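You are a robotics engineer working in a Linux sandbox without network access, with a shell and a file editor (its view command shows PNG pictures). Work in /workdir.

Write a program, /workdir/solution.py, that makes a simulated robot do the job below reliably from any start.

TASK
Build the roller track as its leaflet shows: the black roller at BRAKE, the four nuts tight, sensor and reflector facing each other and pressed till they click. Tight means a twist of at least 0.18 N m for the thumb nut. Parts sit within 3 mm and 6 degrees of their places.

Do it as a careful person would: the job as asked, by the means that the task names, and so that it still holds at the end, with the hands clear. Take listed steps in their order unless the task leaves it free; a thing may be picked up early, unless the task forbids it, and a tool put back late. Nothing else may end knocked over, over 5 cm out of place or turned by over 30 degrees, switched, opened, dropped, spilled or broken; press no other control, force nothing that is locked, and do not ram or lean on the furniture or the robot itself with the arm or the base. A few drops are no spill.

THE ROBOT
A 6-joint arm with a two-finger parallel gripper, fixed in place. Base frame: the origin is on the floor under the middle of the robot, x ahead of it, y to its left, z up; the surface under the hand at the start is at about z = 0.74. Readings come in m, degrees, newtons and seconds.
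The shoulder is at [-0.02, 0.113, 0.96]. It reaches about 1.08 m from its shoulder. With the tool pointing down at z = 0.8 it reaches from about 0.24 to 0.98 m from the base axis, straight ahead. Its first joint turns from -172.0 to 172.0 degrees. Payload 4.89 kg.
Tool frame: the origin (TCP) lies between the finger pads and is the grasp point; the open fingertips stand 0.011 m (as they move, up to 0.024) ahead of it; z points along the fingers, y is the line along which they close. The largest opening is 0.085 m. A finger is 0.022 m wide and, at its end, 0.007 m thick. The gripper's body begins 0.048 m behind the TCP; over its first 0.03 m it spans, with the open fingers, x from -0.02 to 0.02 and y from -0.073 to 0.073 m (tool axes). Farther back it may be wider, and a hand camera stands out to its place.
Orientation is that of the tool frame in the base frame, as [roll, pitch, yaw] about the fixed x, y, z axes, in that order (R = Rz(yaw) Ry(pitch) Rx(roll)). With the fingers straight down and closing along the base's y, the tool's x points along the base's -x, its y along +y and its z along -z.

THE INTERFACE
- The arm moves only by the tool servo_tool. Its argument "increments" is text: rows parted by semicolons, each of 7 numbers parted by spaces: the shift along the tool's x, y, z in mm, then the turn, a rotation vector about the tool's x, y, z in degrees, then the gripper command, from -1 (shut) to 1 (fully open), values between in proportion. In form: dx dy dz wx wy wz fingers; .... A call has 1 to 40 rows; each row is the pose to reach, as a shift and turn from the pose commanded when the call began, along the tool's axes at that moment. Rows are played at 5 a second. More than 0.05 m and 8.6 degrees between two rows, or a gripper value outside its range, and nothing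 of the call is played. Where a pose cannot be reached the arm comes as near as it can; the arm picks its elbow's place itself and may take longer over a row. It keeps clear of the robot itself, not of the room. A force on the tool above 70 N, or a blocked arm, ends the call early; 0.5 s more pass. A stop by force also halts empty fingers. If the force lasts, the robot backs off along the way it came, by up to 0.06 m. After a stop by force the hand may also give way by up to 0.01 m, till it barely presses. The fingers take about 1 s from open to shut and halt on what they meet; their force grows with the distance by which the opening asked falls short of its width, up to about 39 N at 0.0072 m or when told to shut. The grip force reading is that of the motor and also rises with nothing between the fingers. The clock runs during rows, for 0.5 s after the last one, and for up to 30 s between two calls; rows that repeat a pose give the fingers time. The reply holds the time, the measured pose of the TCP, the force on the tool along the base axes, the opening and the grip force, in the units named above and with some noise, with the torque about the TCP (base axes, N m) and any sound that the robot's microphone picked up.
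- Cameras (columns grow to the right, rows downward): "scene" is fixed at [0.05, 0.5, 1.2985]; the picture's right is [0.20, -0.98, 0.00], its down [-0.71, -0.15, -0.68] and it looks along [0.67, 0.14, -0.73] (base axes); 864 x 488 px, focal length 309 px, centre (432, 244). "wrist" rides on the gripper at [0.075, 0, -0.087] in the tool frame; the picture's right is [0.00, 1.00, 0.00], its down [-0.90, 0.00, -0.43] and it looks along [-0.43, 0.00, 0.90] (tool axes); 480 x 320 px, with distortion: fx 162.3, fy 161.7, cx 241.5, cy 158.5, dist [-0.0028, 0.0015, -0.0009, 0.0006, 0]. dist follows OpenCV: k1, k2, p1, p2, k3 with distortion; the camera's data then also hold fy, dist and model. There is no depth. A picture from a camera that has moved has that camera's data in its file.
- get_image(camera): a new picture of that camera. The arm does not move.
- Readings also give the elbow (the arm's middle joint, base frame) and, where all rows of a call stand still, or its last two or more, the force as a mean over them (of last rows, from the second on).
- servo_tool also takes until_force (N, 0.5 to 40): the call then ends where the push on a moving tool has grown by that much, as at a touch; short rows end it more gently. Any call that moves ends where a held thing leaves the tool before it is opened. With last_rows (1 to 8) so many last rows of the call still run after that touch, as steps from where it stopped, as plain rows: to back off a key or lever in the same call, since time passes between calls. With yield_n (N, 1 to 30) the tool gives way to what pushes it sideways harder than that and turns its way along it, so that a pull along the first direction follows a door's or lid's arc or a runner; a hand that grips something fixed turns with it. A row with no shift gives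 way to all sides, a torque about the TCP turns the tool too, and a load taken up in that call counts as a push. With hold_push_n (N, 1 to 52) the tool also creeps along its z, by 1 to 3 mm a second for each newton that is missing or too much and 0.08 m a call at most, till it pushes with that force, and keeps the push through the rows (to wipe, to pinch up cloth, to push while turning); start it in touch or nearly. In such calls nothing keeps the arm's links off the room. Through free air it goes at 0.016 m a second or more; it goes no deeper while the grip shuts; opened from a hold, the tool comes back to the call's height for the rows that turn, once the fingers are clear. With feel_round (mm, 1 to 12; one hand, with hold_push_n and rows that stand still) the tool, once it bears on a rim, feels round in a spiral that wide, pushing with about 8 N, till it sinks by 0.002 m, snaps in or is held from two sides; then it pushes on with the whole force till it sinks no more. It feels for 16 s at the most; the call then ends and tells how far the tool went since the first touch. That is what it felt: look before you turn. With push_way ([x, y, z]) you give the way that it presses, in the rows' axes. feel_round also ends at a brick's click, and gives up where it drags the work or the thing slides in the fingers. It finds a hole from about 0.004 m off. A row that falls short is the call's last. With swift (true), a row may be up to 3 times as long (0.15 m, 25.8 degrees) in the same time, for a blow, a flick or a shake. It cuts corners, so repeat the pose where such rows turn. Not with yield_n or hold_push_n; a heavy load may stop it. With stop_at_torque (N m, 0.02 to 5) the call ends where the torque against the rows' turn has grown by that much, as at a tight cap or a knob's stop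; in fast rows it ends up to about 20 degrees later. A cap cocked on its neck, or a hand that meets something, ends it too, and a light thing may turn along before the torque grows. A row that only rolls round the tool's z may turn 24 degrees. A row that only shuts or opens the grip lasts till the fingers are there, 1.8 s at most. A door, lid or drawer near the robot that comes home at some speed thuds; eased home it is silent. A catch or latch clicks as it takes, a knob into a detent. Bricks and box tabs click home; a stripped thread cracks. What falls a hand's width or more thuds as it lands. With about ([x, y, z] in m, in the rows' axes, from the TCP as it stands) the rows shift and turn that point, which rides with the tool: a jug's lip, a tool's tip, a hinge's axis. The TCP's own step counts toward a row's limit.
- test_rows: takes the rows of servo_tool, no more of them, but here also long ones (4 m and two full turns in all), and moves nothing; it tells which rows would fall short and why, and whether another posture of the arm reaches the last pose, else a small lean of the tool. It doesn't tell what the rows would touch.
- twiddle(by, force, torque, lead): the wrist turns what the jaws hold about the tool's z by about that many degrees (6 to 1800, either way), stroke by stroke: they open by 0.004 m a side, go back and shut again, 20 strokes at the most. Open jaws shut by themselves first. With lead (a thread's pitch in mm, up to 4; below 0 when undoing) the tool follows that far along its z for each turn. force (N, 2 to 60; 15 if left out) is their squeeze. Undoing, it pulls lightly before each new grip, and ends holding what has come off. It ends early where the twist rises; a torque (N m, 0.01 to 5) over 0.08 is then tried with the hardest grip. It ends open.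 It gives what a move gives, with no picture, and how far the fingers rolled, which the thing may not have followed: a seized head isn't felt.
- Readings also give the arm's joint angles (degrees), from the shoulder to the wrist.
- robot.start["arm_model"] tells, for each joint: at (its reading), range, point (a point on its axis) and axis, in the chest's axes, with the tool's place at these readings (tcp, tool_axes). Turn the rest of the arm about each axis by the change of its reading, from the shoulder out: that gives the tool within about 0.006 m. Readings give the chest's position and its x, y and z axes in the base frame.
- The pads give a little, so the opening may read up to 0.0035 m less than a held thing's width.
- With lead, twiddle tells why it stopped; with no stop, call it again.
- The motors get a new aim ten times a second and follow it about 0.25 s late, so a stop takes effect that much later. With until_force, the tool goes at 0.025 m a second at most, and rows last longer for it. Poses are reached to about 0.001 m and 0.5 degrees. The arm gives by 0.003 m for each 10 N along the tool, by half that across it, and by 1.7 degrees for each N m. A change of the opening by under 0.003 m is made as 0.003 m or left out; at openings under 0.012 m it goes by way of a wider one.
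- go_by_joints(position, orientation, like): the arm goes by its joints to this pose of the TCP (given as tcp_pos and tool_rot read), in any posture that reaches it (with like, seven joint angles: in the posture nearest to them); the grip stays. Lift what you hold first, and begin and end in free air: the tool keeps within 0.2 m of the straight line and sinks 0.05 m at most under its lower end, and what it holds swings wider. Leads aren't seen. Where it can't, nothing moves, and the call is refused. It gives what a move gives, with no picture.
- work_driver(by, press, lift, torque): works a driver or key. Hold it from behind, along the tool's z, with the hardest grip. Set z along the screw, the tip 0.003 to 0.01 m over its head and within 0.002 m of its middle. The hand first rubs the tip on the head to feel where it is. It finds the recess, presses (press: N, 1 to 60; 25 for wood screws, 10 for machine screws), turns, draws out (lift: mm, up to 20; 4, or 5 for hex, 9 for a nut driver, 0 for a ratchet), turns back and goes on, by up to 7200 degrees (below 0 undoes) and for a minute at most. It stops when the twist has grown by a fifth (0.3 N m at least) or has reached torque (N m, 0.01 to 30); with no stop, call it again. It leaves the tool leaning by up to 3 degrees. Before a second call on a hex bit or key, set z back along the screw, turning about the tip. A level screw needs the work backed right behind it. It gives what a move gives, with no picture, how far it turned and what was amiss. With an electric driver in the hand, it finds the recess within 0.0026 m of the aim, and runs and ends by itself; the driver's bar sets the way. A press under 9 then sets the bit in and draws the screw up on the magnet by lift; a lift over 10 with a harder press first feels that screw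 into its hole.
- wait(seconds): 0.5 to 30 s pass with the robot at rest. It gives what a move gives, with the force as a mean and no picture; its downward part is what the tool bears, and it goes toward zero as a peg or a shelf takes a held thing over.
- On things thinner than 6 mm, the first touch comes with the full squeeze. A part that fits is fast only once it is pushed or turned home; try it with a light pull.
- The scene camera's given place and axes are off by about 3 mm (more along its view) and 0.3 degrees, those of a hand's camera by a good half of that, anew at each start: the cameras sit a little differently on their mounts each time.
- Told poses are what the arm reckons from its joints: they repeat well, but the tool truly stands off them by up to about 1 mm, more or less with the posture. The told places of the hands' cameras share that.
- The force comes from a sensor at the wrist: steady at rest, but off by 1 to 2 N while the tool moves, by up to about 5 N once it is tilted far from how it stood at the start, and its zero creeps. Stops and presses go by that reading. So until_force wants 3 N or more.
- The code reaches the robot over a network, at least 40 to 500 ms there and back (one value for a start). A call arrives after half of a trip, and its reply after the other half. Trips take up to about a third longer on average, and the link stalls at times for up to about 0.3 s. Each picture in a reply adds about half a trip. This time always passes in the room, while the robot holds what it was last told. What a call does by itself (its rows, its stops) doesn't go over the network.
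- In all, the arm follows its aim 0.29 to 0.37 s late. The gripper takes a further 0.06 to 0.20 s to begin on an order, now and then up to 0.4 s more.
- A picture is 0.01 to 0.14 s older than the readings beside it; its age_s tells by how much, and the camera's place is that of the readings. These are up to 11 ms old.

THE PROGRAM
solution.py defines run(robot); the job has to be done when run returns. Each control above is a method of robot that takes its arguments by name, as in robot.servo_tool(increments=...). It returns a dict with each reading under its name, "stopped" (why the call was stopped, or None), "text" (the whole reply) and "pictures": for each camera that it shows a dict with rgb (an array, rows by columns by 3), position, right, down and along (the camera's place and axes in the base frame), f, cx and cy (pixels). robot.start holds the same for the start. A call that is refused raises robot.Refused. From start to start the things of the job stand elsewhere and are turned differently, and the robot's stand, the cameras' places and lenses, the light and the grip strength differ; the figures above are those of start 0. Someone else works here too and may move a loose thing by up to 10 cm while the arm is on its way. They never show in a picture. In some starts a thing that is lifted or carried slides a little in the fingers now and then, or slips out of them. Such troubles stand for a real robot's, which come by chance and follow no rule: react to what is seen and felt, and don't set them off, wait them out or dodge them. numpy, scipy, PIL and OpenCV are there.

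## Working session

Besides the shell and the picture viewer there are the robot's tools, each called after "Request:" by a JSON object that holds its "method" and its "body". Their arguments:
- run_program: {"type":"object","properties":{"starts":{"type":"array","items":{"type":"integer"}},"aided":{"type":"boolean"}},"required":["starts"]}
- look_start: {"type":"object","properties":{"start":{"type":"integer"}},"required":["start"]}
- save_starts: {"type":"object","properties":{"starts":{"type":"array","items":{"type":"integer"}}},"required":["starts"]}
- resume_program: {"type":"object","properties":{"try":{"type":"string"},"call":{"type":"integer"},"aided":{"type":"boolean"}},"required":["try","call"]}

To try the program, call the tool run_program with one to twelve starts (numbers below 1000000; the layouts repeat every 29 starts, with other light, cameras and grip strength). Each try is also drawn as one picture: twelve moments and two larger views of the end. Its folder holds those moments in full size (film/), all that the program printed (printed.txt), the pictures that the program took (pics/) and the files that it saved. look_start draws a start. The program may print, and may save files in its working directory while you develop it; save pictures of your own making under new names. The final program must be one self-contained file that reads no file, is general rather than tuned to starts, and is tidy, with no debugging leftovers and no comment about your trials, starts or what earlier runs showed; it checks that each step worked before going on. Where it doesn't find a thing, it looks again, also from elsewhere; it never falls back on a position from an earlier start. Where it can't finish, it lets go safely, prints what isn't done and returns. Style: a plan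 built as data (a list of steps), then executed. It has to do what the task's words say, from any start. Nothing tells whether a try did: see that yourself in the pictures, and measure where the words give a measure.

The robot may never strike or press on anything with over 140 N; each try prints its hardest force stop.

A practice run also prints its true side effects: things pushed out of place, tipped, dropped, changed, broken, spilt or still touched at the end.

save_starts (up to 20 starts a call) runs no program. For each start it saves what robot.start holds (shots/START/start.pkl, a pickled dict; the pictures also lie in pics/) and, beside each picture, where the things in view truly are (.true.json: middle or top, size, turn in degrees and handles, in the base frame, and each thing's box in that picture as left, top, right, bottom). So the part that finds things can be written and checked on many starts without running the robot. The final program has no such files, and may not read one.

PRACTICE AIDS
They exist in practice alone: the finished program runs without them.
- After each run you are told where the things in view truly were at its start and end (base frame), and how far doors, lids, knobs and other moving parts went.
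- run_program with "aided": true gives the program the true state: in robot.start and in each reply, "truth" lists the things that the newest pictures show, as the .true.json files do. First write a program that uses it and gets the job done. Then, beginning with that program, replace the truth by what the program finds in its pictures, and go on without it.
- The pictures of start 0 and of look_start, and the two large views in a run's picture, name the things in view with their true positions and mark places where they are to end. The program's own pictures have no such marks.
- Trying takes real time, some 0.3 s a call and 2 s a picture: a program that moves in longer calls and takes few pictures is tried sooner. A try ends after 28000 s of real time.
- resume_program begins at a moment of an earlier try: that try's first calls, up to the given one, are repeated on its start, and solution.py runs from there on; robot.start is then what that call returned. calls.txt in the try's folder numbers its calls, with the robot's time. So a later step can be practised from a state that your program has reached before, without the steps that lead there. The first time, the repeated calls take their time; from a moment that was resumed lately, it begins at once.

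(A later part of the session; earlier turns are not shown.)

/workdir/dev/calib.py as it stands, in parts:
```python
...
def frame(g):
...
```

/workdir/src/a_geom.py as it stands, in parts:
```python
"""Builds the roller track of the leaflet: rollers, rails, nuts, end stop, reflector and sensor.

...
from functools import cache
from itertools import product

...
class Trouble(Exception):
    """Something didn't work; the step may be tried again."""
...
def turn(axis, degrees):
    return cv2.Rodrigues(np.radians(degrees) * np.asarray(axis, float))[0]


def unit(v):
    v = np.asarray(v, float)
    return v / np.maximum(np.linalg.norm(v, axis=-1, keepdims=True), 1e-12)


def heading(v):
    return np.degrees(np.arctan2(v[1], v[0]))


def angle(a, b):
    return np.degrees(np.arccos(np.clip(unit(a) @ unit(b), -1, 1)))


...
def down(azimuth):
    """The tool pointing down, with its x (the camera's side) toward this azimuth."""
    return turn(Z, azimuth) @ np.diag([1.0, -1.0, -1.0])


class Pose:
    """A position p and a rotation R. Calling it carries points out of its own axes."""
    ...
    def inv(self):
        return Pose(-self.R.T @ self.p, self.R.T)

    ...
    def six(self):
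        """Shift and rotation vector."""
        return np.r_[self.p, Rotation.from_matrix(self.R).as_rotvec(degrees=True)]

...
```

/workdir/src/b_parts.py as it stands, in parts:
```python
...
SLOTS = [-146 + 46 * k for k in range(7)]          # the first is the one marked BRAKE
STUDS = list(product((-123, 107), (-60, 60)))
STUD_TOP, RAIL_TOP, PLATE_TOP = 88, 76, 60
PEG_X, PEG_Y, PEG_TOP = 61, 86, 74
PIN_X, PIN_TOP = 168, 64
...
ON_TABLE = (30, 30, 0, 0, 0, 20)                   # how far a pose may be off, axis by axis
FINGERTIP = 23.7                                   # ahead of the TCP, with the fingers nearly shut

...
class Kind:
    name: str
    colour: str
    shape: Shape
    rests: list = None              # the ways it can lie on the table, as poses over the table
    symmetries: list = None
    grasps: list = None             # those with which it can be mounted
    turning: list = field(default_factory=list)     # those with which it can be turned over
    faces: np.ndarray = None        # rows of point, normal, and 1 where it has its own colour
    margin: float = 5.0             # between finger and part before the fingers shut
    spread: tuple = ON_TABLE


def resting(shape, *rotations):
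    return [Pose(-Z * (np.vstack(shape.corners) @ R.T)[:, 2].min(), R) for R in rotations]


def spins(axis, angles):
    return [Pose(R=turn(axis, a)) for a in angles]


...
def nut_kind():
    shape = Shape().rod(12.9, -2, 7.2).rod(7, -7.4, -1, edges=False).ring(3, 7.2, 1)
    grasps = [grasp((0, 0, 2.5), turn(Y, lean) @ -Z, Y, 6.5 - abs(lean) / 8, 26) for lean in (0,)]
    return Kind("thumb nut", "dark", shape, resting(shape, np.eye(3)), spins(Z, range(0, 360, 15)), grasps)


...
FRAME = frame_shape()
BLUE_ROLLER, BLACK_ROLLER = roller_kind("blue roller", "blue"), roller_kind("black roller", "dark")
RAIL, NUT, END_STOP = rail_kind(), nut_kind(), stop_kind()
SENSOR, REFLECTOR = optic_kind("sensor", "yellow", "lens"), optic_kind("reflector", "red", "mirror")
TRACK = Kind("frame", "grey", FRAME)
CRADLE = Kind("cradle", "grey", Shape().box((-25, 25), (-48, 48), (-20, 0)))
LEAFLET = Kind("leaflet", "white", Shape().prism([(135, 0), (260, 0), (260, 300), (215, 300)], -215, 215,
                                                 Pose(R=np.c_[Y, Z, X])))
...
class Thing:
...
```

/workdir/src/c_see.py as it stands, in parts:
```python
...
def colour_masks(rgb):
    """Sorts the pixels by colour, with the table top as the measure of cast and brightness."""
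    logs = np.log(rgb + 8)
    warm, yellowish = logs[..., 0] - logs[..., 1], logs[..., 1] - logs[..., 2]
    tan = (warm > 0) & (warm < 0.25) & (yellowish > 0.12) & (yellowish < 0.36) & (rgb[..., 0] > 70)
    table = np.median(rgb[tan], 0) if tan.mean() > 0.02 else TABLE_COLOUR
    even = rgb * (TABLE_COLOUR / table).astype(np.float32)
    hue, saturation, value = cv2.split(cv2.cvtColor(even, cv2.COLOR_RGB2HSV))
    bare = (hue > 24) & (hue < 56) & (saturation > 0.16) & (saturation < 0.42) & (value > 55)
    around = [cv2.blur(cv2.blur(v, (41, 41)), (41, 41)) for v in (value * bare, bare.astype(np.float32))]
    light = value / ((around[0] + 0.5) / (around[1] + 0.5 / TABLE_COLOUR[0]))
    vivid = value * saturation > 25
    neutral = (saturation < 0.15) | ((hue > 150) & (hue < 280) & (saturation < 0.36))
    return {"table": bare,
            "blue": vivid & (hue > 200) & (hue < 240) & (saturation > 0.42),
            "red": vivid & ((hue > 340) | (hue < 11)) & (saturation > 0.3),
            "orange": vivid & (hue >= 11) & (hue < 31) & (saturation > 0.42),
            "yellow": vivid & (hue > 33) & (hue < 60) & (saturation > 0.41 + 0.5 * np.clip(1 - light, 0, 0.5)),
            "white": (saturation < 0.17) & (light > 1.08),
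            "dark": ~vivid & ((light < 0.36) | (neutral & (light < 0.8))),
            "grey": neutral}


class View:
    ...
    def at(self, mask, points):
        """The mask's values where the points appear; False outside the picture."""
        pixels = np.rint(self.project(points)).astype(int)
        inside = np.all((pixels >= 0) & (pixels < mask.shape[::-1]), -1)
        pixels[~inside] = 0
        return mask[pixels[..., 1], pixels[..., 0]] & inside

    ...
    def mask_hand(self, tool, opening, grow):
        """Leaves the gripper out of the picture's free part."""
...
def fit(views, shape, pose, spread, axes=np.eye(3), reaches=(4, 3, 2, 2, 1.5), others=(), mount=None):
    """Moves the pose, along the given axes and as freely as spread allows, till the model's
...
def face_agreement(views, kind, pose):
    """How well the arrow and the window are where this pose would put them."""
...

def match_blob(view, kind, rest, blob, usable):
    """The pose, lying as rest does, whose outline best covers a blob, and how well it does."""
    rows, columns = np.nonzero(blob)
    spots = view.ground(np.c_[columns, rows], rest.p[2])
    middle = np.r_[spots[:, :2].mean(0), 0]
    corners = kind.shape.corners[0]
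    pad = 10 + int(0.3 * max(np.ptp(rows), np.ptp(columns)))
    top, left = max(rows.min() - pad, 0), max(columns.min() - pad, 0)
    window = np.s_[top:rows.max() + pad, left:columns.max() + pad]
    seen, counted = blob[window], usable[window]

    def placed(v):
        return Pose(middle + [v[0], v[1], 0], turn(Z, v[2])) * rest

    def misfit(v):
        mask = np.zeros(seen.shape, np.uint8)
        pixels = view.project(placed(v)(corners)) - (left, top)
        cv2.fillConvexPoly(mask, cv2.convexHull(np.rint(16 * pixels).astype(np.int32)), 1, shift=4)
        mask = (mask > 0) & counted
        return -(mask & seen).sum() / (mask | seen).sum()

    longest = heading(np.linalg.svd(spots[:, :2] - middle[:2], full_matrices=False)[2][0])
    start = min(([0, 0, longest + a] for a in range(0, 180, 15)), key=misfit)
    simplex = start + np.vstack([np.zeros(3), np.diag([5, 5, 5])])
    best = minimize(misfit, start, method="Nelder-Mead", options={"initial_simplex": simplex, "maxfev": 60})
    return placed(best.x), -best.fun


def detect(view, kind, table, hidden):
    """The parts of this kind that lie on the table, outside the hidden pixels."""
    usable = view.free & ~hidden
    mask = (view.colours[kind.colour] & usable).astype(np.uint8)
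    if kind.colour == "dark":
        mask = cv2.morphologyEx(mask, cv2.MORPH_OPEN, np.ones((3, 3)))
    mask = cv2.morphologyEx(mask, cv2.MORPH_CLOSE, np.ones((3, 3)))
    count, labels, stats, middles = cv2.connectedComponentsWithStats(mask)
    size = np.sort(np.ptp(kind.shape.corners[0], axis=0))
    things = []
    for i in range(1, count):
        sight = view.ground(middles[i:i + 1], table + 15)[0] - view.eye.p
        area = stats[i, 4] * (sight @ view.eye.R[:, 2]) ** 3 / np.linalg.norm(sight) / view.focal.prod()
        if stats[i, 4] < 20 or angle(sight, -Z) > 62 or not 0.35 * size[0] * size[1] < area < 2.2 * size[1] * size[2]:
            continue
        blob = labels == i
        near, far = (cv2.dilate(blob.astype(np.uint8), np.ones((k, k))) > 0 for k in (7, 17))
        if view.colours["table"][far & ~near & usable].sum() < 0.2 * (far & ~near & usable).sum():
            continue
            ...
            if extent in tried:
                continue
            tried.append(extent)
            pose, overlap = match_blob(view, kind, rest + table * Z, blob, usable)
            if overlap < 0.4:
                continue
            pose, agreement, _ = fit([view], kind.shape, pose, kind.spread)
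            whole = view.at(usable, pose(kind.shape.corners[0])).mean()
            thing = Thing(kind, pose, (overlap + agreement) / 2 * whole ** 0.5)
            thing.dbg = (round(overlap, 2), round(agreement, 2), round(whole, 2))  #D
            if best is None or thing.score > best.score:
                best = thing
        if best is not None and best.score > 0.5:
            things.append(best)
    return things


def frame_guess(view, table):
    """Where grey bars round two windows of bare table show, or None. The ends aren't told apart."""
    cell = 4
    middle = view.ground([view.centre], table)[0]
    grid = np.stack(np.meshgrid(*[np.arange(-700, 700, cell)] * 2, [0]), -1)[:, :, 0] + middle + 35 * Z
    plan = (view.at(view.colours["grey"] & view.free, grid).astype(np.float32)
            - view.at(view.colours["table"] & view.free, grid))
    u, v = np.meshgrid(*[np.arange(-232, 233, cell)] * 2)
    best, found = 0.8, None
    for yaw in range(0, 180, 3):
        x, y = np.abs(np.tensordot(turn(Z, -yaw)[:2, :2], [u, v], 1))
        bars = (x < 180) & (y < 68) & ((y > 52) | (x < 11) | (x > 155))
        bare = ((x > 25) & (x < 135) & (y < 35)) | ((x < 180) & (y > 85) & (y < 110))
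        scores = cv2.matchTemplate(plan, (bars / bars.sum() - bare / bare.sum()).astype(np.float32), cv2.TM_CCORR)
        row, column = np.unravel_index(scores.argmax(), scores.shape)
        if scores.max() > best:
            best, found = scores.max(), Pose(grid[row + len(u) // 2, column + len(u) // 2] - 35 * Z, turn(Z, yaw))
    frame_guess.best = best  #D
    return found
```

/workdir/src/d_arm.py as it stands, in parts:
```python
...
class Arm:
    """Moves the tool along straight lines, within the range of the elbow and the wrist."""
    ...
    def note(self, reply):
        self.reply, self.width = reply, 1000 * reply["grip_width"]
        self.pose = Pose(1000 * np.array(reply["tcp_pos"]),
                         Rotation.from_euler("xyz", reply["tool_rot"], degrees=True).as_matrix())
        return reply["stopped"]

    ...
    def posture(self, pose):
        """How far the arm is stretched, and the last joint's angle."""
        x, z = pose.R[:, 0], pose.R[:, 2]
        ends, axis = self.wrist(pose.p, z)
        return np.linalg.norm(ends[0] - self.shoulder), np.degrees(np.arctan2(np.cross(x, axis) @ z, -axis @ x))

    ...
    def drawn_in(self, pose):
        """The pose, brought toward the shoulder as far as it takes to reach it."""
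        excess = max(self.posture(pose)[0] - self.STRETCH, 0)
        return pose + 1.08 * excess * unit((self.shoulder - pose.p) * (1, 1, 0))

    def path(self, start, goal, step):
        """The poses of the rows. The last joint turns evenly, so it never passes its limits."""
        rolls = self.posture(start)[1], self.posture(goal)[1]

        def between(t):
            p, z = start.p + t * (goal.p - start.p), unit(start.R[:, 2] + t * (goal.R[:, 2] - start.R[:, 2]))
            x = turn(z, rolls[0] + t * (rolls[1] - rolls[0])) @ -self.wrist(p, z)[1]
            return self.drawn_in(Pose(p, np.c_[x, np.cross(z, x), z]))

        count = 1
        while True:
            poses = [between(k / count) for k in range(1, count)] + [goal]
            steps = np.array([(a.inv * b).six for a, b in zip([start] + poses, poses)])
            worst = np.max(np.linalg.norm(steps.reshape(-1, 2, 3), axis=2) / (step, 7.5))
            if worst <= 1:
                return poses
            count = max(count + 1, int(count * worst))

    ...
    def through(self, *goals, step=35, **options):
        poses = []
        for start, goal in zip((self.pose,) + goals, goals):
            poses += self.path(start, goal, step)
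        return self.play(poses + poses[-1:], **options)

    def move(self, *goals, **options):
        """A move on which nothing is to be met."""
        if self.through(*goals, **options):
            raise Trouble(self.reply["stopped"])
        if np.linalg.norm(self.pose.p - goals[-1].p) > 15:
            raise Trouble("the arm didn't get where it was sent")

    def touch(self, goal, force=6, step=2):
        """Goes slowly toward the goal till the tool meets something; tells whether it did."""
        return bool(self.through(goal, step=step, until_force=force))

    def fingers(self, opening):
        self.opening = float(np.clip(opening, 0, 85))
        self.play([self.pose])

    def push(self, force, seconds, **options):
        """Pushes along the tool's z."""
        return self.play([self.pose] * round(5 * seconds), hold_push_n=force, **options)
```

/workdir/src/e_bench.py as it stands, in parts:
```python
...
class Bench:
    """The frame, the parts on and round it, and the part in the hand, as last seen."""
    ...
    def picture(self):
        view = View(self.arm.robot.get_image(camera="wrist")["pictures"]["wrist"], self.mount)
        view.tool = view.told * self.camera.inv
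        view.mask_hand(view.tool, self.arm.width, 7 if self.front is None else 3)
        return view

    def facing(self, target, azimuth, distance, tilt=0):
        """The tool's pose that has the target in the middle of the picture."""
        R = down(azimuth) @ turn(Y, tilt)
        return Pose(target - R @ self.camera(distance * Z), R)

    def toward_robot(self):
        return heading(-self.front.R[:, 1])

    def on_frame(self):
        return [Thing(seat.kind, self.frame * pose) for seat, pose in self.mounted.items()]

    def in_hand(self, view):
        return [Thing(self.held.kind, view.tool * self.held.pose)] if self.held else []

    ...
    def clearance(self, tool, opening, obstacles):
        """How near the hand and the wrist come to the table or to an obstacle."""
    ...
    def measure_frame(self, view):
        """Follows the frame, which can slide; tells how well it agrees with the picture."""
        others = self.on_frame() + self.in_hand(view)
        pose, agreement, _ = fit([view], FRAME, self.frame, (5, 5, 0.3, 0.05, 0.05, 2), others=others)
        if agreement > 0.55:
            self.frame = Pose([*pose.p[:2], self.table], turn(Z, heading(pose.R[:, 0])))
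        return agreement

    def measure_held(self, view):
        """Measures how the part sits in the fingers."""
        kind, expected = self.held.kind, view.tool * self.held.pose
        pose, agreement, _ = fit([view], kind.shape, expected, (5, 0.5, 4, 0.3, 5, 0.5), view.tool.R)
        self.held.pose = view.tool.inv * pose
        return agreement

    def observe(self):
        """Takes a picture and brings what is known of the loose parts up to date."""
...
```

View /workdir/dev/c.png

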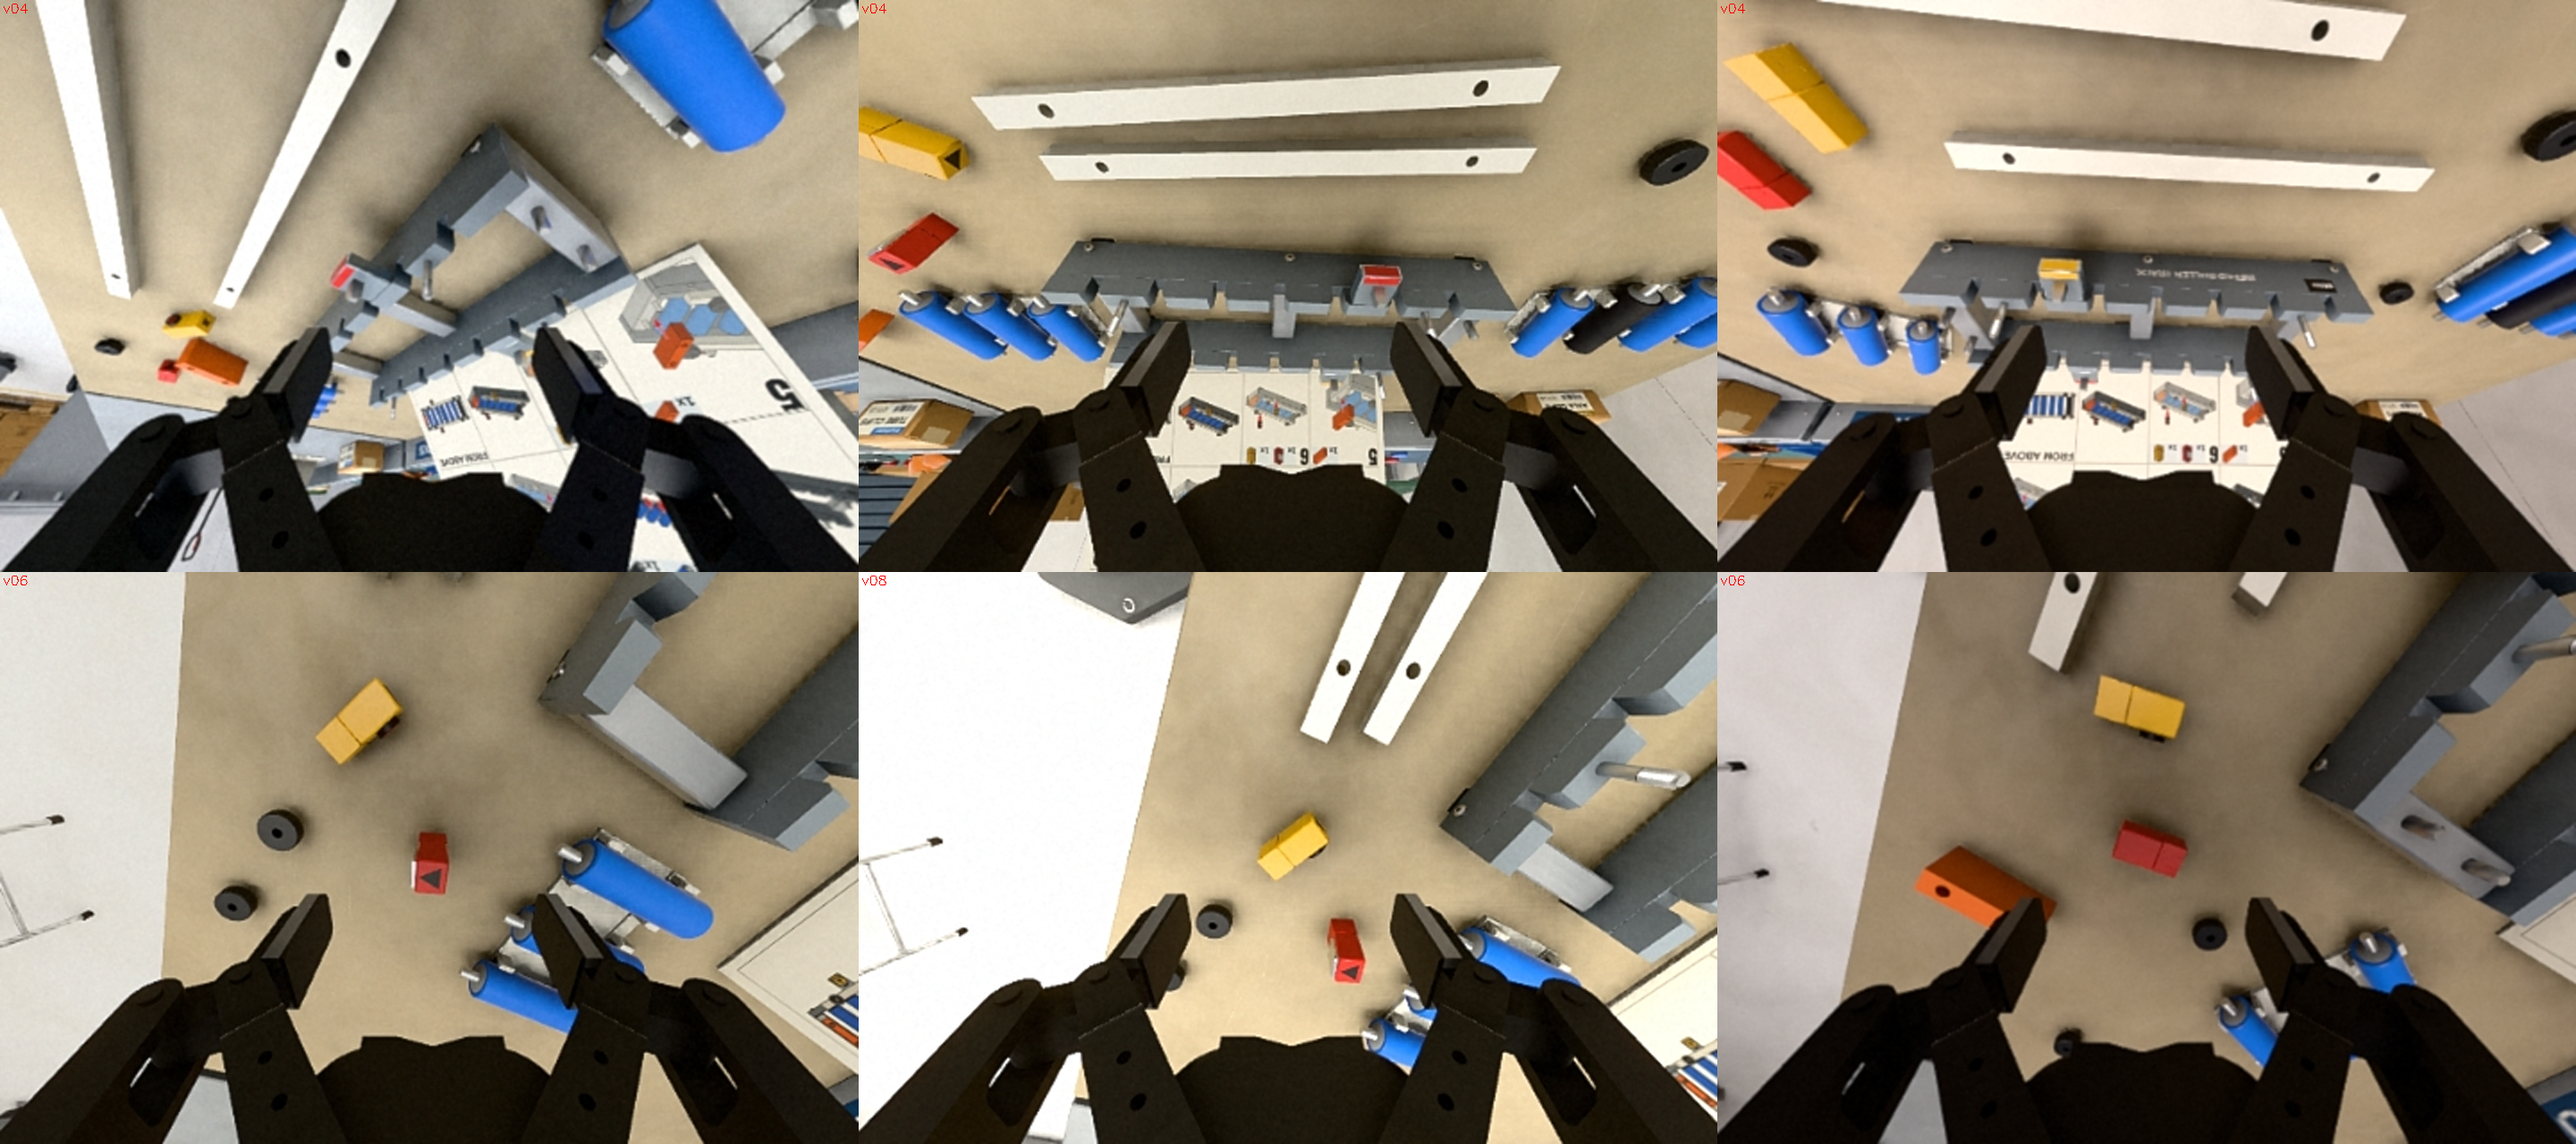

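```bash
cd /workdir && cat > src/f_job.py <<'E'
# ---------------------------------------------------------------------------------------------
# Building
# ---------------------------------------------------------------------------------------------

@dataclass(eq=False)
class Seat:
    name: str
    kind: Kind
    pose: Pose          # in the frame's axes
    entry: float        # how far above its seat the part first meets the frame
    fasten: object = None


class Builder:
    HOVER = 70

    def __init__(self, robot):
        self.robot, self.arm = robot, Arm(robot)
        self.bench = Bench(self.arm)

    # Getting about

    def travel(self, goal):
        """Up, across and down. Wide turns are made away from the leaflet."""
        arm, bench = self.arm, self.bench
        change = np.linalg.norm((arm.pose.inv * goal).six.reshape(2, 3), axis=1)
        stops = []
        if np.hypot(*(goal.p - arm.pose.p)[:2]) > 25 or change[1] > 20:
            hang = FINGERTIP + (0 if bench.held is None else 22)
            stops = [pose + max(bench.table + 118 + hang - pose.p[2], 0) * Z for pose in (arm.pose, goal)]
            if change[1] > 35:
                stops[1:1] = [pose + bench.front.R[:, 1] * min(-40 - bench.front.inv(pose.p)[1], 0) for pose in stops]
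        arm.move(*map(arm.drawn_in, stops + [goal]))

    def look_at(self, target, distance, azimuth=None, tilt=0):
        """Goes where the target shows in the middle of the picture, as far as the arm reaches."""
        azimuth = heading(self.arm.shoulder - target) if azimuth is None else azimuth
        pose = self.arm.drawn_in(self.bench.facing(target, azimuth, distance, tilt))
        while self.bench.clearance(pose, self.arm.opening, self.bench.obstacles()) < 20:
            pose = self.arm.drawn_in(pose + 15 * Z)
        self.travel(pose)

    # The frame

    def find_frame(self):
        arm, bench = self.arm, self.bench
        foot, ahead = np.r_[arm.shoulder[:2], bench.table], heading(arm.pose.p - arm.shoulder)
        for swing in (0, 40, -40, 80, -80):
            target = foot + turn(Z, ahead + swing) @ (720, 0, 0)
            for _ in range(2):
                arm.move(arm.drawn_in(bench.facing(target, heading(foot - target), 520, 8)))
                view = bench.picture()
                guess = frame_guess(view, bench.table)
                if guess is None:
                    break
                target = guess.p
            else:
                pose, agreement, _ = max((fit([view], FRAME, guess * half, ON_TABLE, reaches=(5, 4, 3, 3, 2, 2))
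                                          for half in spins(Z, (0, 180))), key=lambda found: found[1])
                if agreement > 0.7:
                    bench.frame = pose
                    bench.front = pose * Pose(R=turn(Z, 0 if pose.R[:, 1] @ (pose.p - foot) > 0 else 180))
                    bench.fixtures.append(Thing(LEAFLET, bench.front))
                    return
        raise Trouble("the frame isn't to be seen")

    def calibrate(self):
        """Looks at the frame from several sides, which shows how the camera sits on the hand."""
        bench, views = self.bench, []
        for swing, distance, tilt in ((0, 400, 20), (-85, 250, 0), (-35, 230, -15), (35, 240, 22), (85, 250, 0)):
            self.look_at(bench.front((0, -15, 45)), distance, bench.toward_robot() + swing, tilt)
            views.append(bench.picture())
            views[-1].mask_hand(views[-1].tool, self.arm.width, 8)
        pose, agreement, mount = fit(views, FRAME, bench.frame, (9, 9, 1, 0.1, 0.1, 3), mount=bench.mount,
                                     reaches=(6, 5, 4, 3, 2, 2, 1.5, 1.5))
        if agreement < 0.7:
            raise Trouble("the pictures of the frame don't agree")
        bench.mount, bench.table = mount, pose.p[2]
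        bench.frame = Pose(pose.p, turn(Z, heading(pose.R[:, 0])))

    def survey(self):
        for x in (-330, 0, 330):
            self.look_at(self.bench.front((x, -70, 0)), 420, self.bench.toward_robot(), 10)
            self.bench.observe()

    def draw_frame_near(self):
        """Slides the frame toward the robot if a stud or peg is out of the upright hand's reach."""
        arm, bench = self.arm, self.bench
        inward = unit((arm.shoulder - bench.frame.p) * (1, 1, 0))
        farthest = [(x, y, STUD_TOP + 45) for x, y in STUDS] + [(PEG_X, y, PEG_TOP + 60) for y in (-PEG_Y, PEG_Y)]
        excess = max(arm.posture(Pose(p, down(0)))[0] for p in bench.frame(farthest)) - arm.STRETCH
        if excess < 0:
            return
        bar = Pose(bench.frame((0, 0, 33)), down(bench.toward_robot()))
        arm.opening = 45
        self.travel(bar + 90 * Z)
        if arm.touch(bar, step=5):
            raise Trouble("the hand met something over the frame's middle bar")
        arm.fingers(0)
        if abs(arm.width - 21) > 4:
            raise Trouble("the fingers missed the frame's middle bar")
        pull = min(excess + 6, 42)
        arm.through(arm.pose + (pull + 3) * inward, arm.pose + pull * inward, step=3)
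        bench.frame = bench.frame + (arm.pose.p - bar.p) * (1, 1, 0)
        self.let_go(45)
        self.look_at(bench.frame((0, 0, 45)), 260)
        if bench.measure_frame(bench.picture()) < 0.55:
            raise Trouble("the frame isn't where it was drawn")

    # Finding a part

    def find(self, kind):
        """A loose part of this kind, seen from near by."""
        bench = self.bench
        for _ in range(6):
            known = [thing for thing in bench.loose if thing.kind is kind]
            if not known:
                self.survey()
                continue
            thing = min(known, key=lambda thing: np.linalg.norm(thing.pose.p - bench.frame.p) - 400 * thing.score)
            if kind.faces is not None and not thing.sure:
                self.study(thing)
            if thing in bench.loose:
                return thing
        raise Trouble(f"no {kind.name} is to be seen")

    def study(self, thing):
        """Looks at a sensor or reflector from several sides till it is clear how it lies."""
        bench, kind, views = self.bench, thing.kind, []
        for swing in (-60, 60, -120, 120, 0):
            self.look_at(thing.pose.p, 190, heading(self.arm.shoulder - thing.pose.p) + swing, -10)
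            views.append(bench.observe())
            if thing not in bench.loose:
                return
            if len(views) > 1:
                ranked = attitudes(views, thing, bench.table)
                thing.pose = ranked[0].pose
                if ranked[0].score > ranked[1].score + 0.02:
                    break
        thing.sure = True

    def free_spot(self):
        """A patch of bare table before the frame."""
        bench = self.bench
        self.look_at(bench.front((0, -200, 0)), 380, bench.toward_robot(), 15)
        view = bench.observe()
        patch = np.array([(x, y, 0) for x, y in product(range(-45, 46, 9), repeat=2)])
        spots = bench.front([(x, y, 0) for x, y in product(range(-260, 261, 20), range(-300, -130, 20))])

        def merit(spot):
            room = min(thing.kind.shape.distance(thing.pose.inv([spot + 20 * Z])) for thing in bench.obstacles())
            bare = view.at(view.colours["table"] & view.free, spot + patch).mean()
            return 600 * bare + room - 0.1 * np.linalg.norm(spot - bench.front((0, -220, 0)))

        return np.r_[max(spots, key=merit)[:2], bench.table]

    # Choosing grasps

    def hold_cost(self, tool, opening, obstacles):
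        """How tight and awkward it is to come and go with the tool in this pose."""
        poses = [tool * Pose(-back * Z) for back in (0, 22, self.HOVER)]
        if not self.arm.reaches(tool + 30 * Z, *poses):
            return np.inf
        room = min(self.bench.clearance(pose, opening, obstacles) for pose in poses)
        return np.inf if room < 0.5 else 4 * max(4 - room, 0) + abs(self.arm.posture(tool)[1] - 20) / 30

    def route(self, thing, seat, stations=()):
        """The cheapest way to the seat, as (pose, grasp) for each taking and each putting. If no
        grasp fits both ends, the part is put down at stations on the way."""
        kind, obstacles = thing.kind, self.bench.obstacles(but=thing)
        seats = [self.bench.frame * seat.pose * symmetry for symmetry in kind.symmetries]
        grasps = kind.grasps + (kind.turning if stations else [])
        queue, done, order = [], set(), count()

        def offer(cost, chain, poses, grasps):
            for pose, grasp in product(poses, grasps):
                lean = angle(pose.R @ grasp.tool.R[:, 2], -Z)
                if lean < 58:
                    heappush(queue, (cost + grasp.cost + lean * lean / 150, next(order), False, chain + [(pose, grasp)]))

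        offer(0, [], [thing.pose * symmetry for symmetry in kind.symmetries], grasps)
        while queue:
            cost, _, checked, chain = heappop(queue)
            (pose, grasp), holding = chain[-1], len(chain) % 2
            state = id(grasp if holding else pose)
            if state in done or cost == np.inf:
                continue
            if not checked:
                opening = grasp.width + (RELEASE if pose in seats else 2 * kind.margin)
                heappush(queue, (cost + self.hold_cost(pose * grasp.tool, opening, obstacles), next(order), True, chain))
                continue
            done.add(state)
            if pose in seats:
                return chain
            if holding:
                offer(cost, chain, seats if grasp in kind.grasps else [], [grasp])
                offer(cost + 40, chain, stations, [grasp])
            else:
                offer(cost, chain, [pose], grasps)
        return None

    # Taking and putting

    def take(self, thing, pose, grasp):
        arm, bench = self.arm, self.bench
        relative = thing.pose.inv * pose * grasp.tool
        arm.opening = grasp.width + 2 * thing.kind.margin
        for _ in range(3):
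            aim = thing.pose * relative
            self.travel(aim * Pose(-self.HOVER * Z))
            bench.observe()
            if thing not in bench.loose:
                raise Trouble(f"the {thing.kind.name} isn't where it was")
            if np.abs((aim.inv * thing.pose * relative).six).max() < 6:
                break
        aim = thing.pose * relative
        arm.move(aim * Pose(-45 * Z), step=10)
        if arm.touch(aim * Pose(-12 * Z), step=4) or arm.touch(aim):
            raise Trouble(f"the fingers met something at the {thing.kind.name}")
        arm.fingers(0)
        bench.loose.remove(thing)
        if not -7 < arm.width - grasp.width < 3:
            raise Trouble(f"the fingers missed the {thing.kind.name}")
        bench.held = Thing(thing.kind, grasp.tool.inv)
        if thing.kind in (BLUE_ROLLER, BLACK_ROLLER) and thing.pose.p[2] > bench.table + 18:
            bench.fixtures.append(Thing(CRADLE, thing.pose))
        arm.move(aim + 20 * Z, arm.drawn_in(aim * Pose(-30 * Z) + 20 * Z), step=8)

    def hover(self, place, height):
        """Brings the held part over a place in the frame's axes, and returns the tool's pose there."""
        bench = self.bench
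        for _ in range(4):
            aim = bench.frame * place * bench.held.pose.inv
            self.travel(aim + height * Z)
            view = bench.picture()
            if bench.measure_held(view) < 0.4:
                raise Trouble(f"the {bench.held.kind.name} has shifted in the fingers")
            if bench.measure_frame(view) < 0.55:
                raise Trouble("the frame isn't where it was")
            better = bench.frame * place * bench.held.pose.inv
            if np.abs((aim.inv * better).six).max() < 2.5:
                break
        return better

    def let_go(self, opening):
        arm = self.arm
        arm.fingers(opening)
        self.bench.held = None
        arm.move(arm.pose * Pose(-25 * Z), arm.drawn_in(arm.pose * Pose(-self.HOVER * Z)), step=10)

    def put_down(self, pose):
        arm, bench = self.arm, self.bench
        kind, place = bench.held.kind, bench.frame.inv * pose
        aim = self.hover(place, 25)
        arm.touch(aim + -4 * Z, force=4, step=1.5)
        self.let_go(arm.width + 3 + 2 * kind.margin)
        bench.loose.append(Thing(kind, bench.frame * place))

    def insert(self, seat, place):
        arm, bench = self.arm, self.bench
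        aim = self.hover(place, seat.entry + 16)
        for height in (9, 5.5, 3):
            arm.move(aim + (seat.entry + height) * Z, step=3)
        arm.touch(aim + -2 * Z, step=1.5)
        if seat.fasten:
            seat.fasten(self, seat, aim)
        elif arm.pose.p[2] > aim.p[2] + 2.5:
            arm.push(15, 1, feel_round=4, push_way=list(-arm.pose.R[2]))
            arm.touch(arm.pose + (aim.p[2] - 2 - arm.pose.p[2]) * Z, step=1.5)
            if arm.pose.p[2] > aim.p[2] + 2.5:
                raise Trouble(f"the {seat.kind.name} doesn't go home")
        self.let_go(arm.width + 2 + RELEASE)
        bench.mounted[seat] = place

    def screw(self, seat, aim):
        arm = self.arm
        for _ in range(4):
            arm.note(self.robot.twiddle(by=1800, force=15, torque=0.27, lead=1))
            if arm.reply["stopped"]:
                break

    def press(self, seat, aim):
        arm = self.arm
        for force in (15, 25, 35, 45):
            arm.push(force, 2)
            if "click" in arm.reply["text"]:
                break

    def check(self, seat):
        bench = self.bench
        view = bench.picture()
        bench.measure_frame(view)

    def mount(self, seat):
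        bench = self.bench
        while True:
            thing = self.find(seat.kind)
            chain = self.route(thing, seat)
            if chain is None:
                spot = self.free_spot()
                stations = [Pose(spot, turn(Z, yaw)) * rest for rest in seat.kind.rests for yaw in range(0, 360, 30)]
                chain = self.route(thing, seat, stations)
            if chain is None:
                raise Trouble(f"the {seat.kind.name} can't be got at")
            place = bench.frame.inv * chain[1][0]
            self.take(thing, *chain[0])
            if len(chain) == 2:
                self.insert(seat, place)
                return self.check(seat)
            self.put_down(chain[1][0])

    def withdraw(self):
        self.arm.opening = 85
        self.look_at(self.bench.front((0, -60, 45)), 380, self.bench.toward_robot())
        self.bench.picture()


def seats():
    """The parts' places, in the leaflet's order."""
    found = [Seat("black roller at BRAKE", BLACK_ROLLER, Pose((SLOTS[0], 0, 46)), 17)]
    found += [Seat(f"blue roller {i}", BLUE_ROLLER, Pose((x, 0, 46)), 17) for i, x in enumerate(SLOTS[1:], 1)]
    found += [Seat(f"guide rail {i}", RAIL, Pose((-8, y, 68)), 28) for i, y in enumerate((60, -60), 1)]
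    found += [Seat(f"thumb nut {i}", NUT, Pose((x, y, RAIL_TOP + 7.4)), 12, Builder.screw)
              for i, (x, y) in enumerate(STUDS, 1)]
    return found + [Seat("end stop", END_STOP, Pose((PIN_X, 0, 62)), 20),
                    Seat("reflector", REFLECTOR, Pose((PEG_X, PEG_Y, 82), turn(Z, 180)), 14, Builder.press),
                    Seat("sensor", SENSOR, Pose((PEG_X, -PEG_Y, 82)), 14, Builder.press)]


def plan():
    """The steps: a name, what does it, and with what."""
    return ([("find the frame", Builder.find_frame), ("calibrate the camera", Builder.calibrate),
             ("find the parts", Builder.survey), ("bring the frame within reach", Builder.draw_frame_near)]
            + [(seat.name, Builder.mount, seat) for seat in seats()]
            + [("clear the hand", Builder.withdraw)])


def run(robot):
    builder = Builder(robot)
    for name, action, *arguments in plan():
        try:
            action(builder, *arguments)
        except Trouble as trouble:
            print(f"{name}: {trouble}")
            return
E
python3 - <<'E'
p='/workdir/src/a_geom.py'; s=open(p).read()
s=s.replace('from itertools import product','from heapq import heappop, heappush\nfrom itertools import count, product')
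open(p,'w').write(s)
p='/workdir/src/b_parts.py'; s=open(p).read()
s=s.replace('''FINGERTIP = 23.7 ''','''RELEASE = 6                                        # how much wider the fingers open at a seat
FINGERTIP = 23.7 ''')
s=s.replace('''    grasps = [grasp((0, 0, 2.5), turn(Y, lean) @ -Z, Y, 6.5 - abs(lean) / 8, 26) for lean in (0,)]
    return Kind("thumb nut", "dark", shape, resting(shape, np.eye(3)), spins(Z, range(0, 360, 15)), grasps)''',
'''    grasps = [grasp((0, 0, 2.5), turn(Y, lean) @ -Z, Y, 6.5 - abs(lean) / 8, 26) for lean in (0, 10, -10, 20, -20)]
    return Kind("thumb nut", "dark", shape, resting(shape, np.eye(3)), spins(Z, range(0, 360, 15)),
                grasps[:1], grasps[1:], play=(5, 0.5, 4, 0, 0, 0))''')
s=s.replace('''    spread: tuple = ON_TABLE
''','''    spread: tuple = ON_TABLE
    play: tuple = (5, 1, 4, 0.3, 5, 0.5)            # how far it may be off in the fingers
''')
open(p,'w').write(s)
p='/workdir/src/e_bench.py'; s=open(p).read()
s=s.replace('(5, 0.5, 4, 0.3, 5, 0.5)','kind.play')
open(p,'w').write(s)
p='/workdir/src/c_see.py'; s=open(p).read()
s=s.replace('''def match_blob(''','''def attitudes(views, thing, table):
    """The ways a block could lie on its footprint, the likeliest first."""
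    lying = abs(thing.pose.R[2, 2]) < 0.5
    yaw = heading(thing.pose.R[:, 2 if lying else 0])
    found = []
    for rest in thing.kind.rests:
        if (abs(rest.R[2, 2]) < 0.5) == lying:
            for quarter in range(0, 360, 180 if lying else 90):
                R = turn(Z, yaw + quarter - heading(rest.R[:, 2 if lying else 0]))
                pose = Pose([*thing.pose.p[:2], table], R) * rest
                pose, agreement, _ = fit(views, thing.kind.shape, pose, (9, 9, 1, 2, 2, 9), reaches=(3, 2, 1.5))
                found.append(Thing(thing.kind, pose, face_agreement(views, thing.kind, pose) + 0.1 * agreement))
    return sorted(found, key=lambda thing: -thing.score)


def match_blob(''')
s=s.replace('''    count, labels, stats, middles = cv2''','''    blobs, labels, stats, middles = cv2''').replace("for i in range(1, count):","for i in range(1, blobs):")
s=s.replace("thing = Thing(kind, pose, (overlap + agreement) / 2 * whole ** 0.5)","thing = Thing(kind, pose, (overlap + 2 * agreement) / 3 * whole ** 0.5, np.linalg.norm(sight))")
s=s.replace("best.score > 0.5:","best.score > 0.55:")
s=s.replace("    cell = 4\n","    cell = 5\n").replace("np.arange(-700, 700, cell)","np.arange(-950, 950, cell)").replace("np.arange(-232, 233, cell)","np.arange(-230, 231, cell)")
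s=s.replace("(hue < 11))","(hue < 13))").replace("(hue >= 11)","(hue >= 13)")
open(p,'w').write(s)
p='/workdir/src/d_arm.py'; s=open(p).read()
s=s.replace("count = 1\n","rows = 1\n").replace("between(k / count) for k in range(1, count)","between(k / rows) for k in range(1, rows)").replace("count = max(count + 1, int(count * worst))","rows = max(rows + 1, int(rows * worst))")
open(p,'w').write(s)
E
cat > src/z_debug.py <<'E'


# ---- debug ----
import time, pickle, traceback, functools
np.set_printoptions(precision=2, suppress=True, linewidth=200)
LOG = open("log.txt", "a", buffering=1)
DBG = dict(calls=0, view=None, depth=0)
def log(*a): print(*a, file=LOG)
def fmt(v): return "[" + " ".join(f"{x:.2f}" for x in np.ravel(v)) + "]"
class Spy:
    def __init__(s, r): s.r = r; s.start = r.start; s.Refused = r.Refused
    def __getattr__(s, n):
        def call(**k):
            DBG["calls"] += 1
            d = getattr(s.r, n)(**k)
            if n != "get_image":
                b = DBG["b"].bench; F = b.frame or Pose()
                extra = [l for l in d["text"].split("\n") if l.split(":")[0] not in ("clock", "tcp_pos", "tool_rot", "force", "ft_torque", "grip_width", "grasp_force", "joint angles", "elbow", "chest position", "chest axes", "mean force") and not l.startswith("joints allow")]
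                log(f"   #{DBG['calls']} t{d['clock']:.0f} {n[:5]}", {a: v for a, v in k.items() if a != "increments"} or "", k.get("increments", "").count(";") + 1, "p", fmt(F.inv(1000 * np.array(d["tcp_pos"]))), "F", np.round(F.R.T @ d["force"], 1), "w", round(1000 * d["grip_width"], 1), "|".join(extra))
                DBG["t"] = d["clock"]
            elif "truth" in d: DBG["truth"] = d["truth"]
            return d
        return call
def flush_view():
    v = DBG["view"]
    if v is None: return
    DBG["view"] = None; b = DBG["b"].bench
    th = ([Thing(TRACK, b.frame)] + b.on_frame() if b.frame else []) + b.loose + b.in_hand(v)
    pickle.dump(dict(mount=b.mount.six, table=b.table, tool=v.tool.six, width=v.width, held=b.held is not None, things=[(t.kind.name, t.pose.six) for t in th]), open(f"v{v.n:03d}.pkl", "wb"))
def wrapm(cls, name, after=None, before=None):
    f = getattr(cls, name)
    @functools.wraps(f)
    def g(self, *a, **k):
        if before: before(self, *a, **k)
        t = time.process_time(); r = f(self, *a, **k); DBG["dt"] = time.process_time() - t
        if after: after(self, r, *a, **k)
        return r
    setattr(cls, name, g)
def _pic(b, v): v.n = DBG["calls"]; v.width = b.arm.width; DBG["view"] = v; log(f"   #{v.n} picture")
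wrapm(Bench, "picture", _pic, lambda b: flush_view())
wrapm(Arm, "play", None, lambda *a, **k: flush_view())
wrapm(Arm, "through", lambda s, r, *g, **k: log("        err", fmt((g[-1].inv * s.pose).six)))
wrapm(Bench, "measure_frame", lambda b, r, v: log("  frame", round(r, 2), fmt(b.frame.six[[0, 1, 5]])))
wrapm(Bench, "measure_held", lambda b, r, v: log("  held", round(r, 2), fmt(np.r_[b.held.pose.p - DBG["h"].p, Pose(R=b.held.pose.R @ DBG["h"].R.T).six[3:]])), lambda b, v: DBG.update(h=b.held.pose))
def _obs(b, v):
    desc = lambda t: f"{t.kind.name}{np.round(b.front.inv(t.pose.p)).astype(int)}{t.score:.2f}{tuple(float(x) for x in getattr(t, 'dbg', ()))}"
    log(f"  observe {DBG['dt']:.1f}s", len(b.loose), "new:", *[desc(t) for t in b.loose if t not in DBG["l"]], "gone:", *[desc(t) for t in DBG["l"] if t not in b.loose])
wrapm(Bench, "observe", _obs, lambda b: DBG.update(l=list(b.loose)))
wrapm(Builder, "calibrate", lambda s, r: log(" mount", fmt(s.bench.mount.six), "table", round(s.bench.table, 2), fmt(s.bench.frame.six)))
wrapm(Builder, "route", lambda s, r, thing, *a: log(f" route {DBG['dt']:.1f}s", thing.kind.name, np.round(s.bench.front.inv(thing.pose.p)), r and [(round(angle((p * g.tool).R[:, 2], -Z)), round(s.arm.posture(p * g.tool)[1]), g.cost) for p, g in r]))
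for _n in ("mount", "take", "insert", "put_down", "study", "survey", "draw_frame_near", "free_spot", "check"):
    wrapm(Builder, _n, None, lambda s, *a, _n=_n, **k: log(("== " if _n == "mount" else " ") + _n, *[getattr(x, "name", "") for x in a]))
wrapm(Builder, "__init__", lambda s, r, robot: DBG.update(b=s))
_att = attitudes
def attitudes(*a):
    r = _att(*a); log("  attitudes", [(round(t.score, 3), np.round(t.pose.R[2]).astype(int).tolist()) for t in r[:4]]); return r
_ti = Trouble.__init__
def _tinit(s, *a): _ti(s, *a); log("!! TROUBLE", *a)
Trouble.__init__ = _tinit
_run = run
def run(robot):
    try: _run(Spy(robot))
    except Exception: log(traceback.format_exc()); print(traceback.format_exc()[-600:])
    flush_view(); log("END", DBG.get("t"), DBG["calls"], time.process_time())
E
cat > dev/build.py <<'E'
import glob,sys
final=len(sys.argv)>1 and sys.argv[1]=='final'
s=''.join(open(f).read() for f in sorted(glob.glob('/workdir/src/[a-y]_*.py')))
if final: s=''.join(l for l in s.splitlines(True) if not l.rstrip().endswith('#D'))
else: s+=open('/workdir/src/z_debug.py').read()
compile(s,'solution.py','exec'); open('/workdir/solution.py','w').write(s); print(len(s.splitlines()),'lines')
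E
python3 dev/build.py
```

```text
1254 lines
```

Request:
{"method": "run_program", "body": {"starts": [0,3], "aided": true}}

```text
start 0: the program ran to its end; ended at 1259 s after 297 calls; force stops 0; side effects: rt reflector is still touched; picture: runs/009_start0/film.png
truly, at the start (base frame, m): track frame middle [0.537, 0.594, 0.784], turned -45.0 degrees; black brake roller middle [0.337, 0.845, 0.761], turned -32.0 degrees; blue roller middle [0.235, 0.909, 0.761], turned -32.0 degrees; blue roller middle [0.286, 0.877, 0.761], turned -32.0 degrees; blue roller middle [0.388, 0.813, 0.761], turned -32.0 degrees; blue roller middle [0.722, 0.424, 0.761], turned -40.0 degrees; blue roller middle [0.769, 0.386, 0.761], turned -40.0 degrees; blue roller middle [0.815, 0.347, 0.761], turned -40.0 degrees; guide rail middle [0.375, 0.417, 0.748], turned -43.0 degrees; guide rail middle [0.456, 0.478, 0.748], turned -42.0 degrees; end stop middle [0.603, 0.167, 0.758], turned -47.0 degrees; thumb nut middle [0.179, 0.547, 0.747], turned -147.0 degrees; thumb nut middle [0.631, 0.126, 0.747], turned 108.0 degrees; thumb nut middle [0.31, 0.631, 0.747], turned -115.0 degrees; thumb nut middle [0.735, 0.276, 0.747], turned 18.0 degrees; light sensor middle [0.584, 0.337, 0.751], turned -131.0 degrees
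truly, at the end (base frame, m): track frame middle [0.537, 0.594, 0.784], turned -46.0 degrees; black brake roller middle [0.434, 0.698, 0.787], turned -45.0 degrees; blue roller middle [0.627, 0.502, 0.787], turned -46.0 degrees; blue roller middle [0.595, 0.534, 0.787], turned -46.0 degrees; blue roller middle [0.497, 0.632, 0.787], turned -45.0 degrees; blue roller middle [0.467, 0.666, 0.787], turned -45.0 degrees; blue roller middle [0.531, 0.601, 0.787], turned -45.0 degrees; blue roller middle [0.562, 0.567, 0.787], turned -45.0 degrees; guide rail middle [0.488, 0.558, 0.808], turned -46.0 degrees; guide rail middle [0.574, 0.643, 0.808], turned -46.0 degrees; end stop middle [0.654, 0.474, 0.802], turned -46.0 degrees; thumb nut middle [0.493, 0.724, 0.823], turned 53.0 degrees; thumb nut middle [0.654, 0.56, 0.823], turned -7.0 degrees; thumb nut middle [0.408, 0.64, 0.823], turned 87.0 degrees; thumb nut middle [0.569, 0.476, 0.823], turned -121.0 degrees; light sensor middle [0.584, 0.337, 0.751], turned -131.0 degrees
reflector: the frame isn't where it was

start 3: the program ran to its end; ended at 282 s after 142 calls; force stops 0; side effects: none; picture: runs/009_start3/film.png
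truly, at the start (base frame, m): track frame middle [0.604, 0.46, 0.784], turned 129.0 degrees; black brake roller middle [0.385, 0.729, 0.761], turned -40.0 degrees; blue roller middle [0.292, 0.806, 0.761], turned -40.0 degrees; blue roller middle [0.338, 0.768, 0.761], turned -40.0 degrees; blue roller middle [0.431, 0.691, 0.761], turned -40.0 degrees; blue roller middle [0.8, 0.312, 0.761], turned -49.0 degrees; blue roller middle [0.839, 0.267, 0.761], turned -49.0 degrees; blue roller middle [0.878, 0.221, 0.761], turned -49.0 degrees; guide rail middle [0.475, 0.323, 0.748], turned -44.0 degrees; guide rail middle [0.491, 0.357, 0.748], turned -46.0 degrees; end stop middle [0.985, 0.136, 0.758], turned 76.0 degrees; thumb nut middle [0.252, 0.534, 0.747], turned 144.0 degrees; thumb nut middle [0.717, 0.042, 0.747], turned 135.0 degrees; thumb nut middle [0.324, 0.54, 0.747], turned 142.0 degrees; thumb nut middle [0.679, 0.105, 0.747], turned -152.0 degrees; light sensor middle [0.643, 0.184, 0.751], turned 91.0 degrees
truly, at the end (base frame, m): track frame middle [0.604, 0.46, 0.784], turned 129.0 degrees; black brake roller middle [0.696, 0.347, 0.787], turned -51.0 degrees; blue roller middle [0.522, 0.56, 0.787], turned -51.0 degrees; blue roller middle [0.58, 0.489, 0.787], turned -51.0 degrees; blue roller middle [0.551, 0.525, 0.787], turned -51.0 degrees; blue roller middle [0.668, 0.382, 0.787], turned -51.0 degrees; blue roller middle [0.639, 0.418, 0.787], turned -51.0 degrees; blue roller middle [0.61, 0.454, 0.787], turned -51.0 degrees; guide rail middle [0.475, 0.323, 0.748], turned -44.0 degrees; guide rail middle [0.554, 0.355, 0.748], turned -47.0 degrees; end stop middle [0.985, 0.136, 0.758], turned 76.0 degrees; thumb nut middle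 [0.252, 0.534, 0.747], turned 144.0 degrees; thumb nut middle [0.717, 0.042, 0.747], turned 135.0 degrees; thumb nut middle [0.324, 0.54, 0.747], turned 142.0 degrees; reflector middle [0.729, 0.19, 0.762], turned -26.0 degrees; roller cradle middle [0.839, 0.267, 0.75], turned -49.0 degrees
guide rail 1: the fingers missed the guide rail
```

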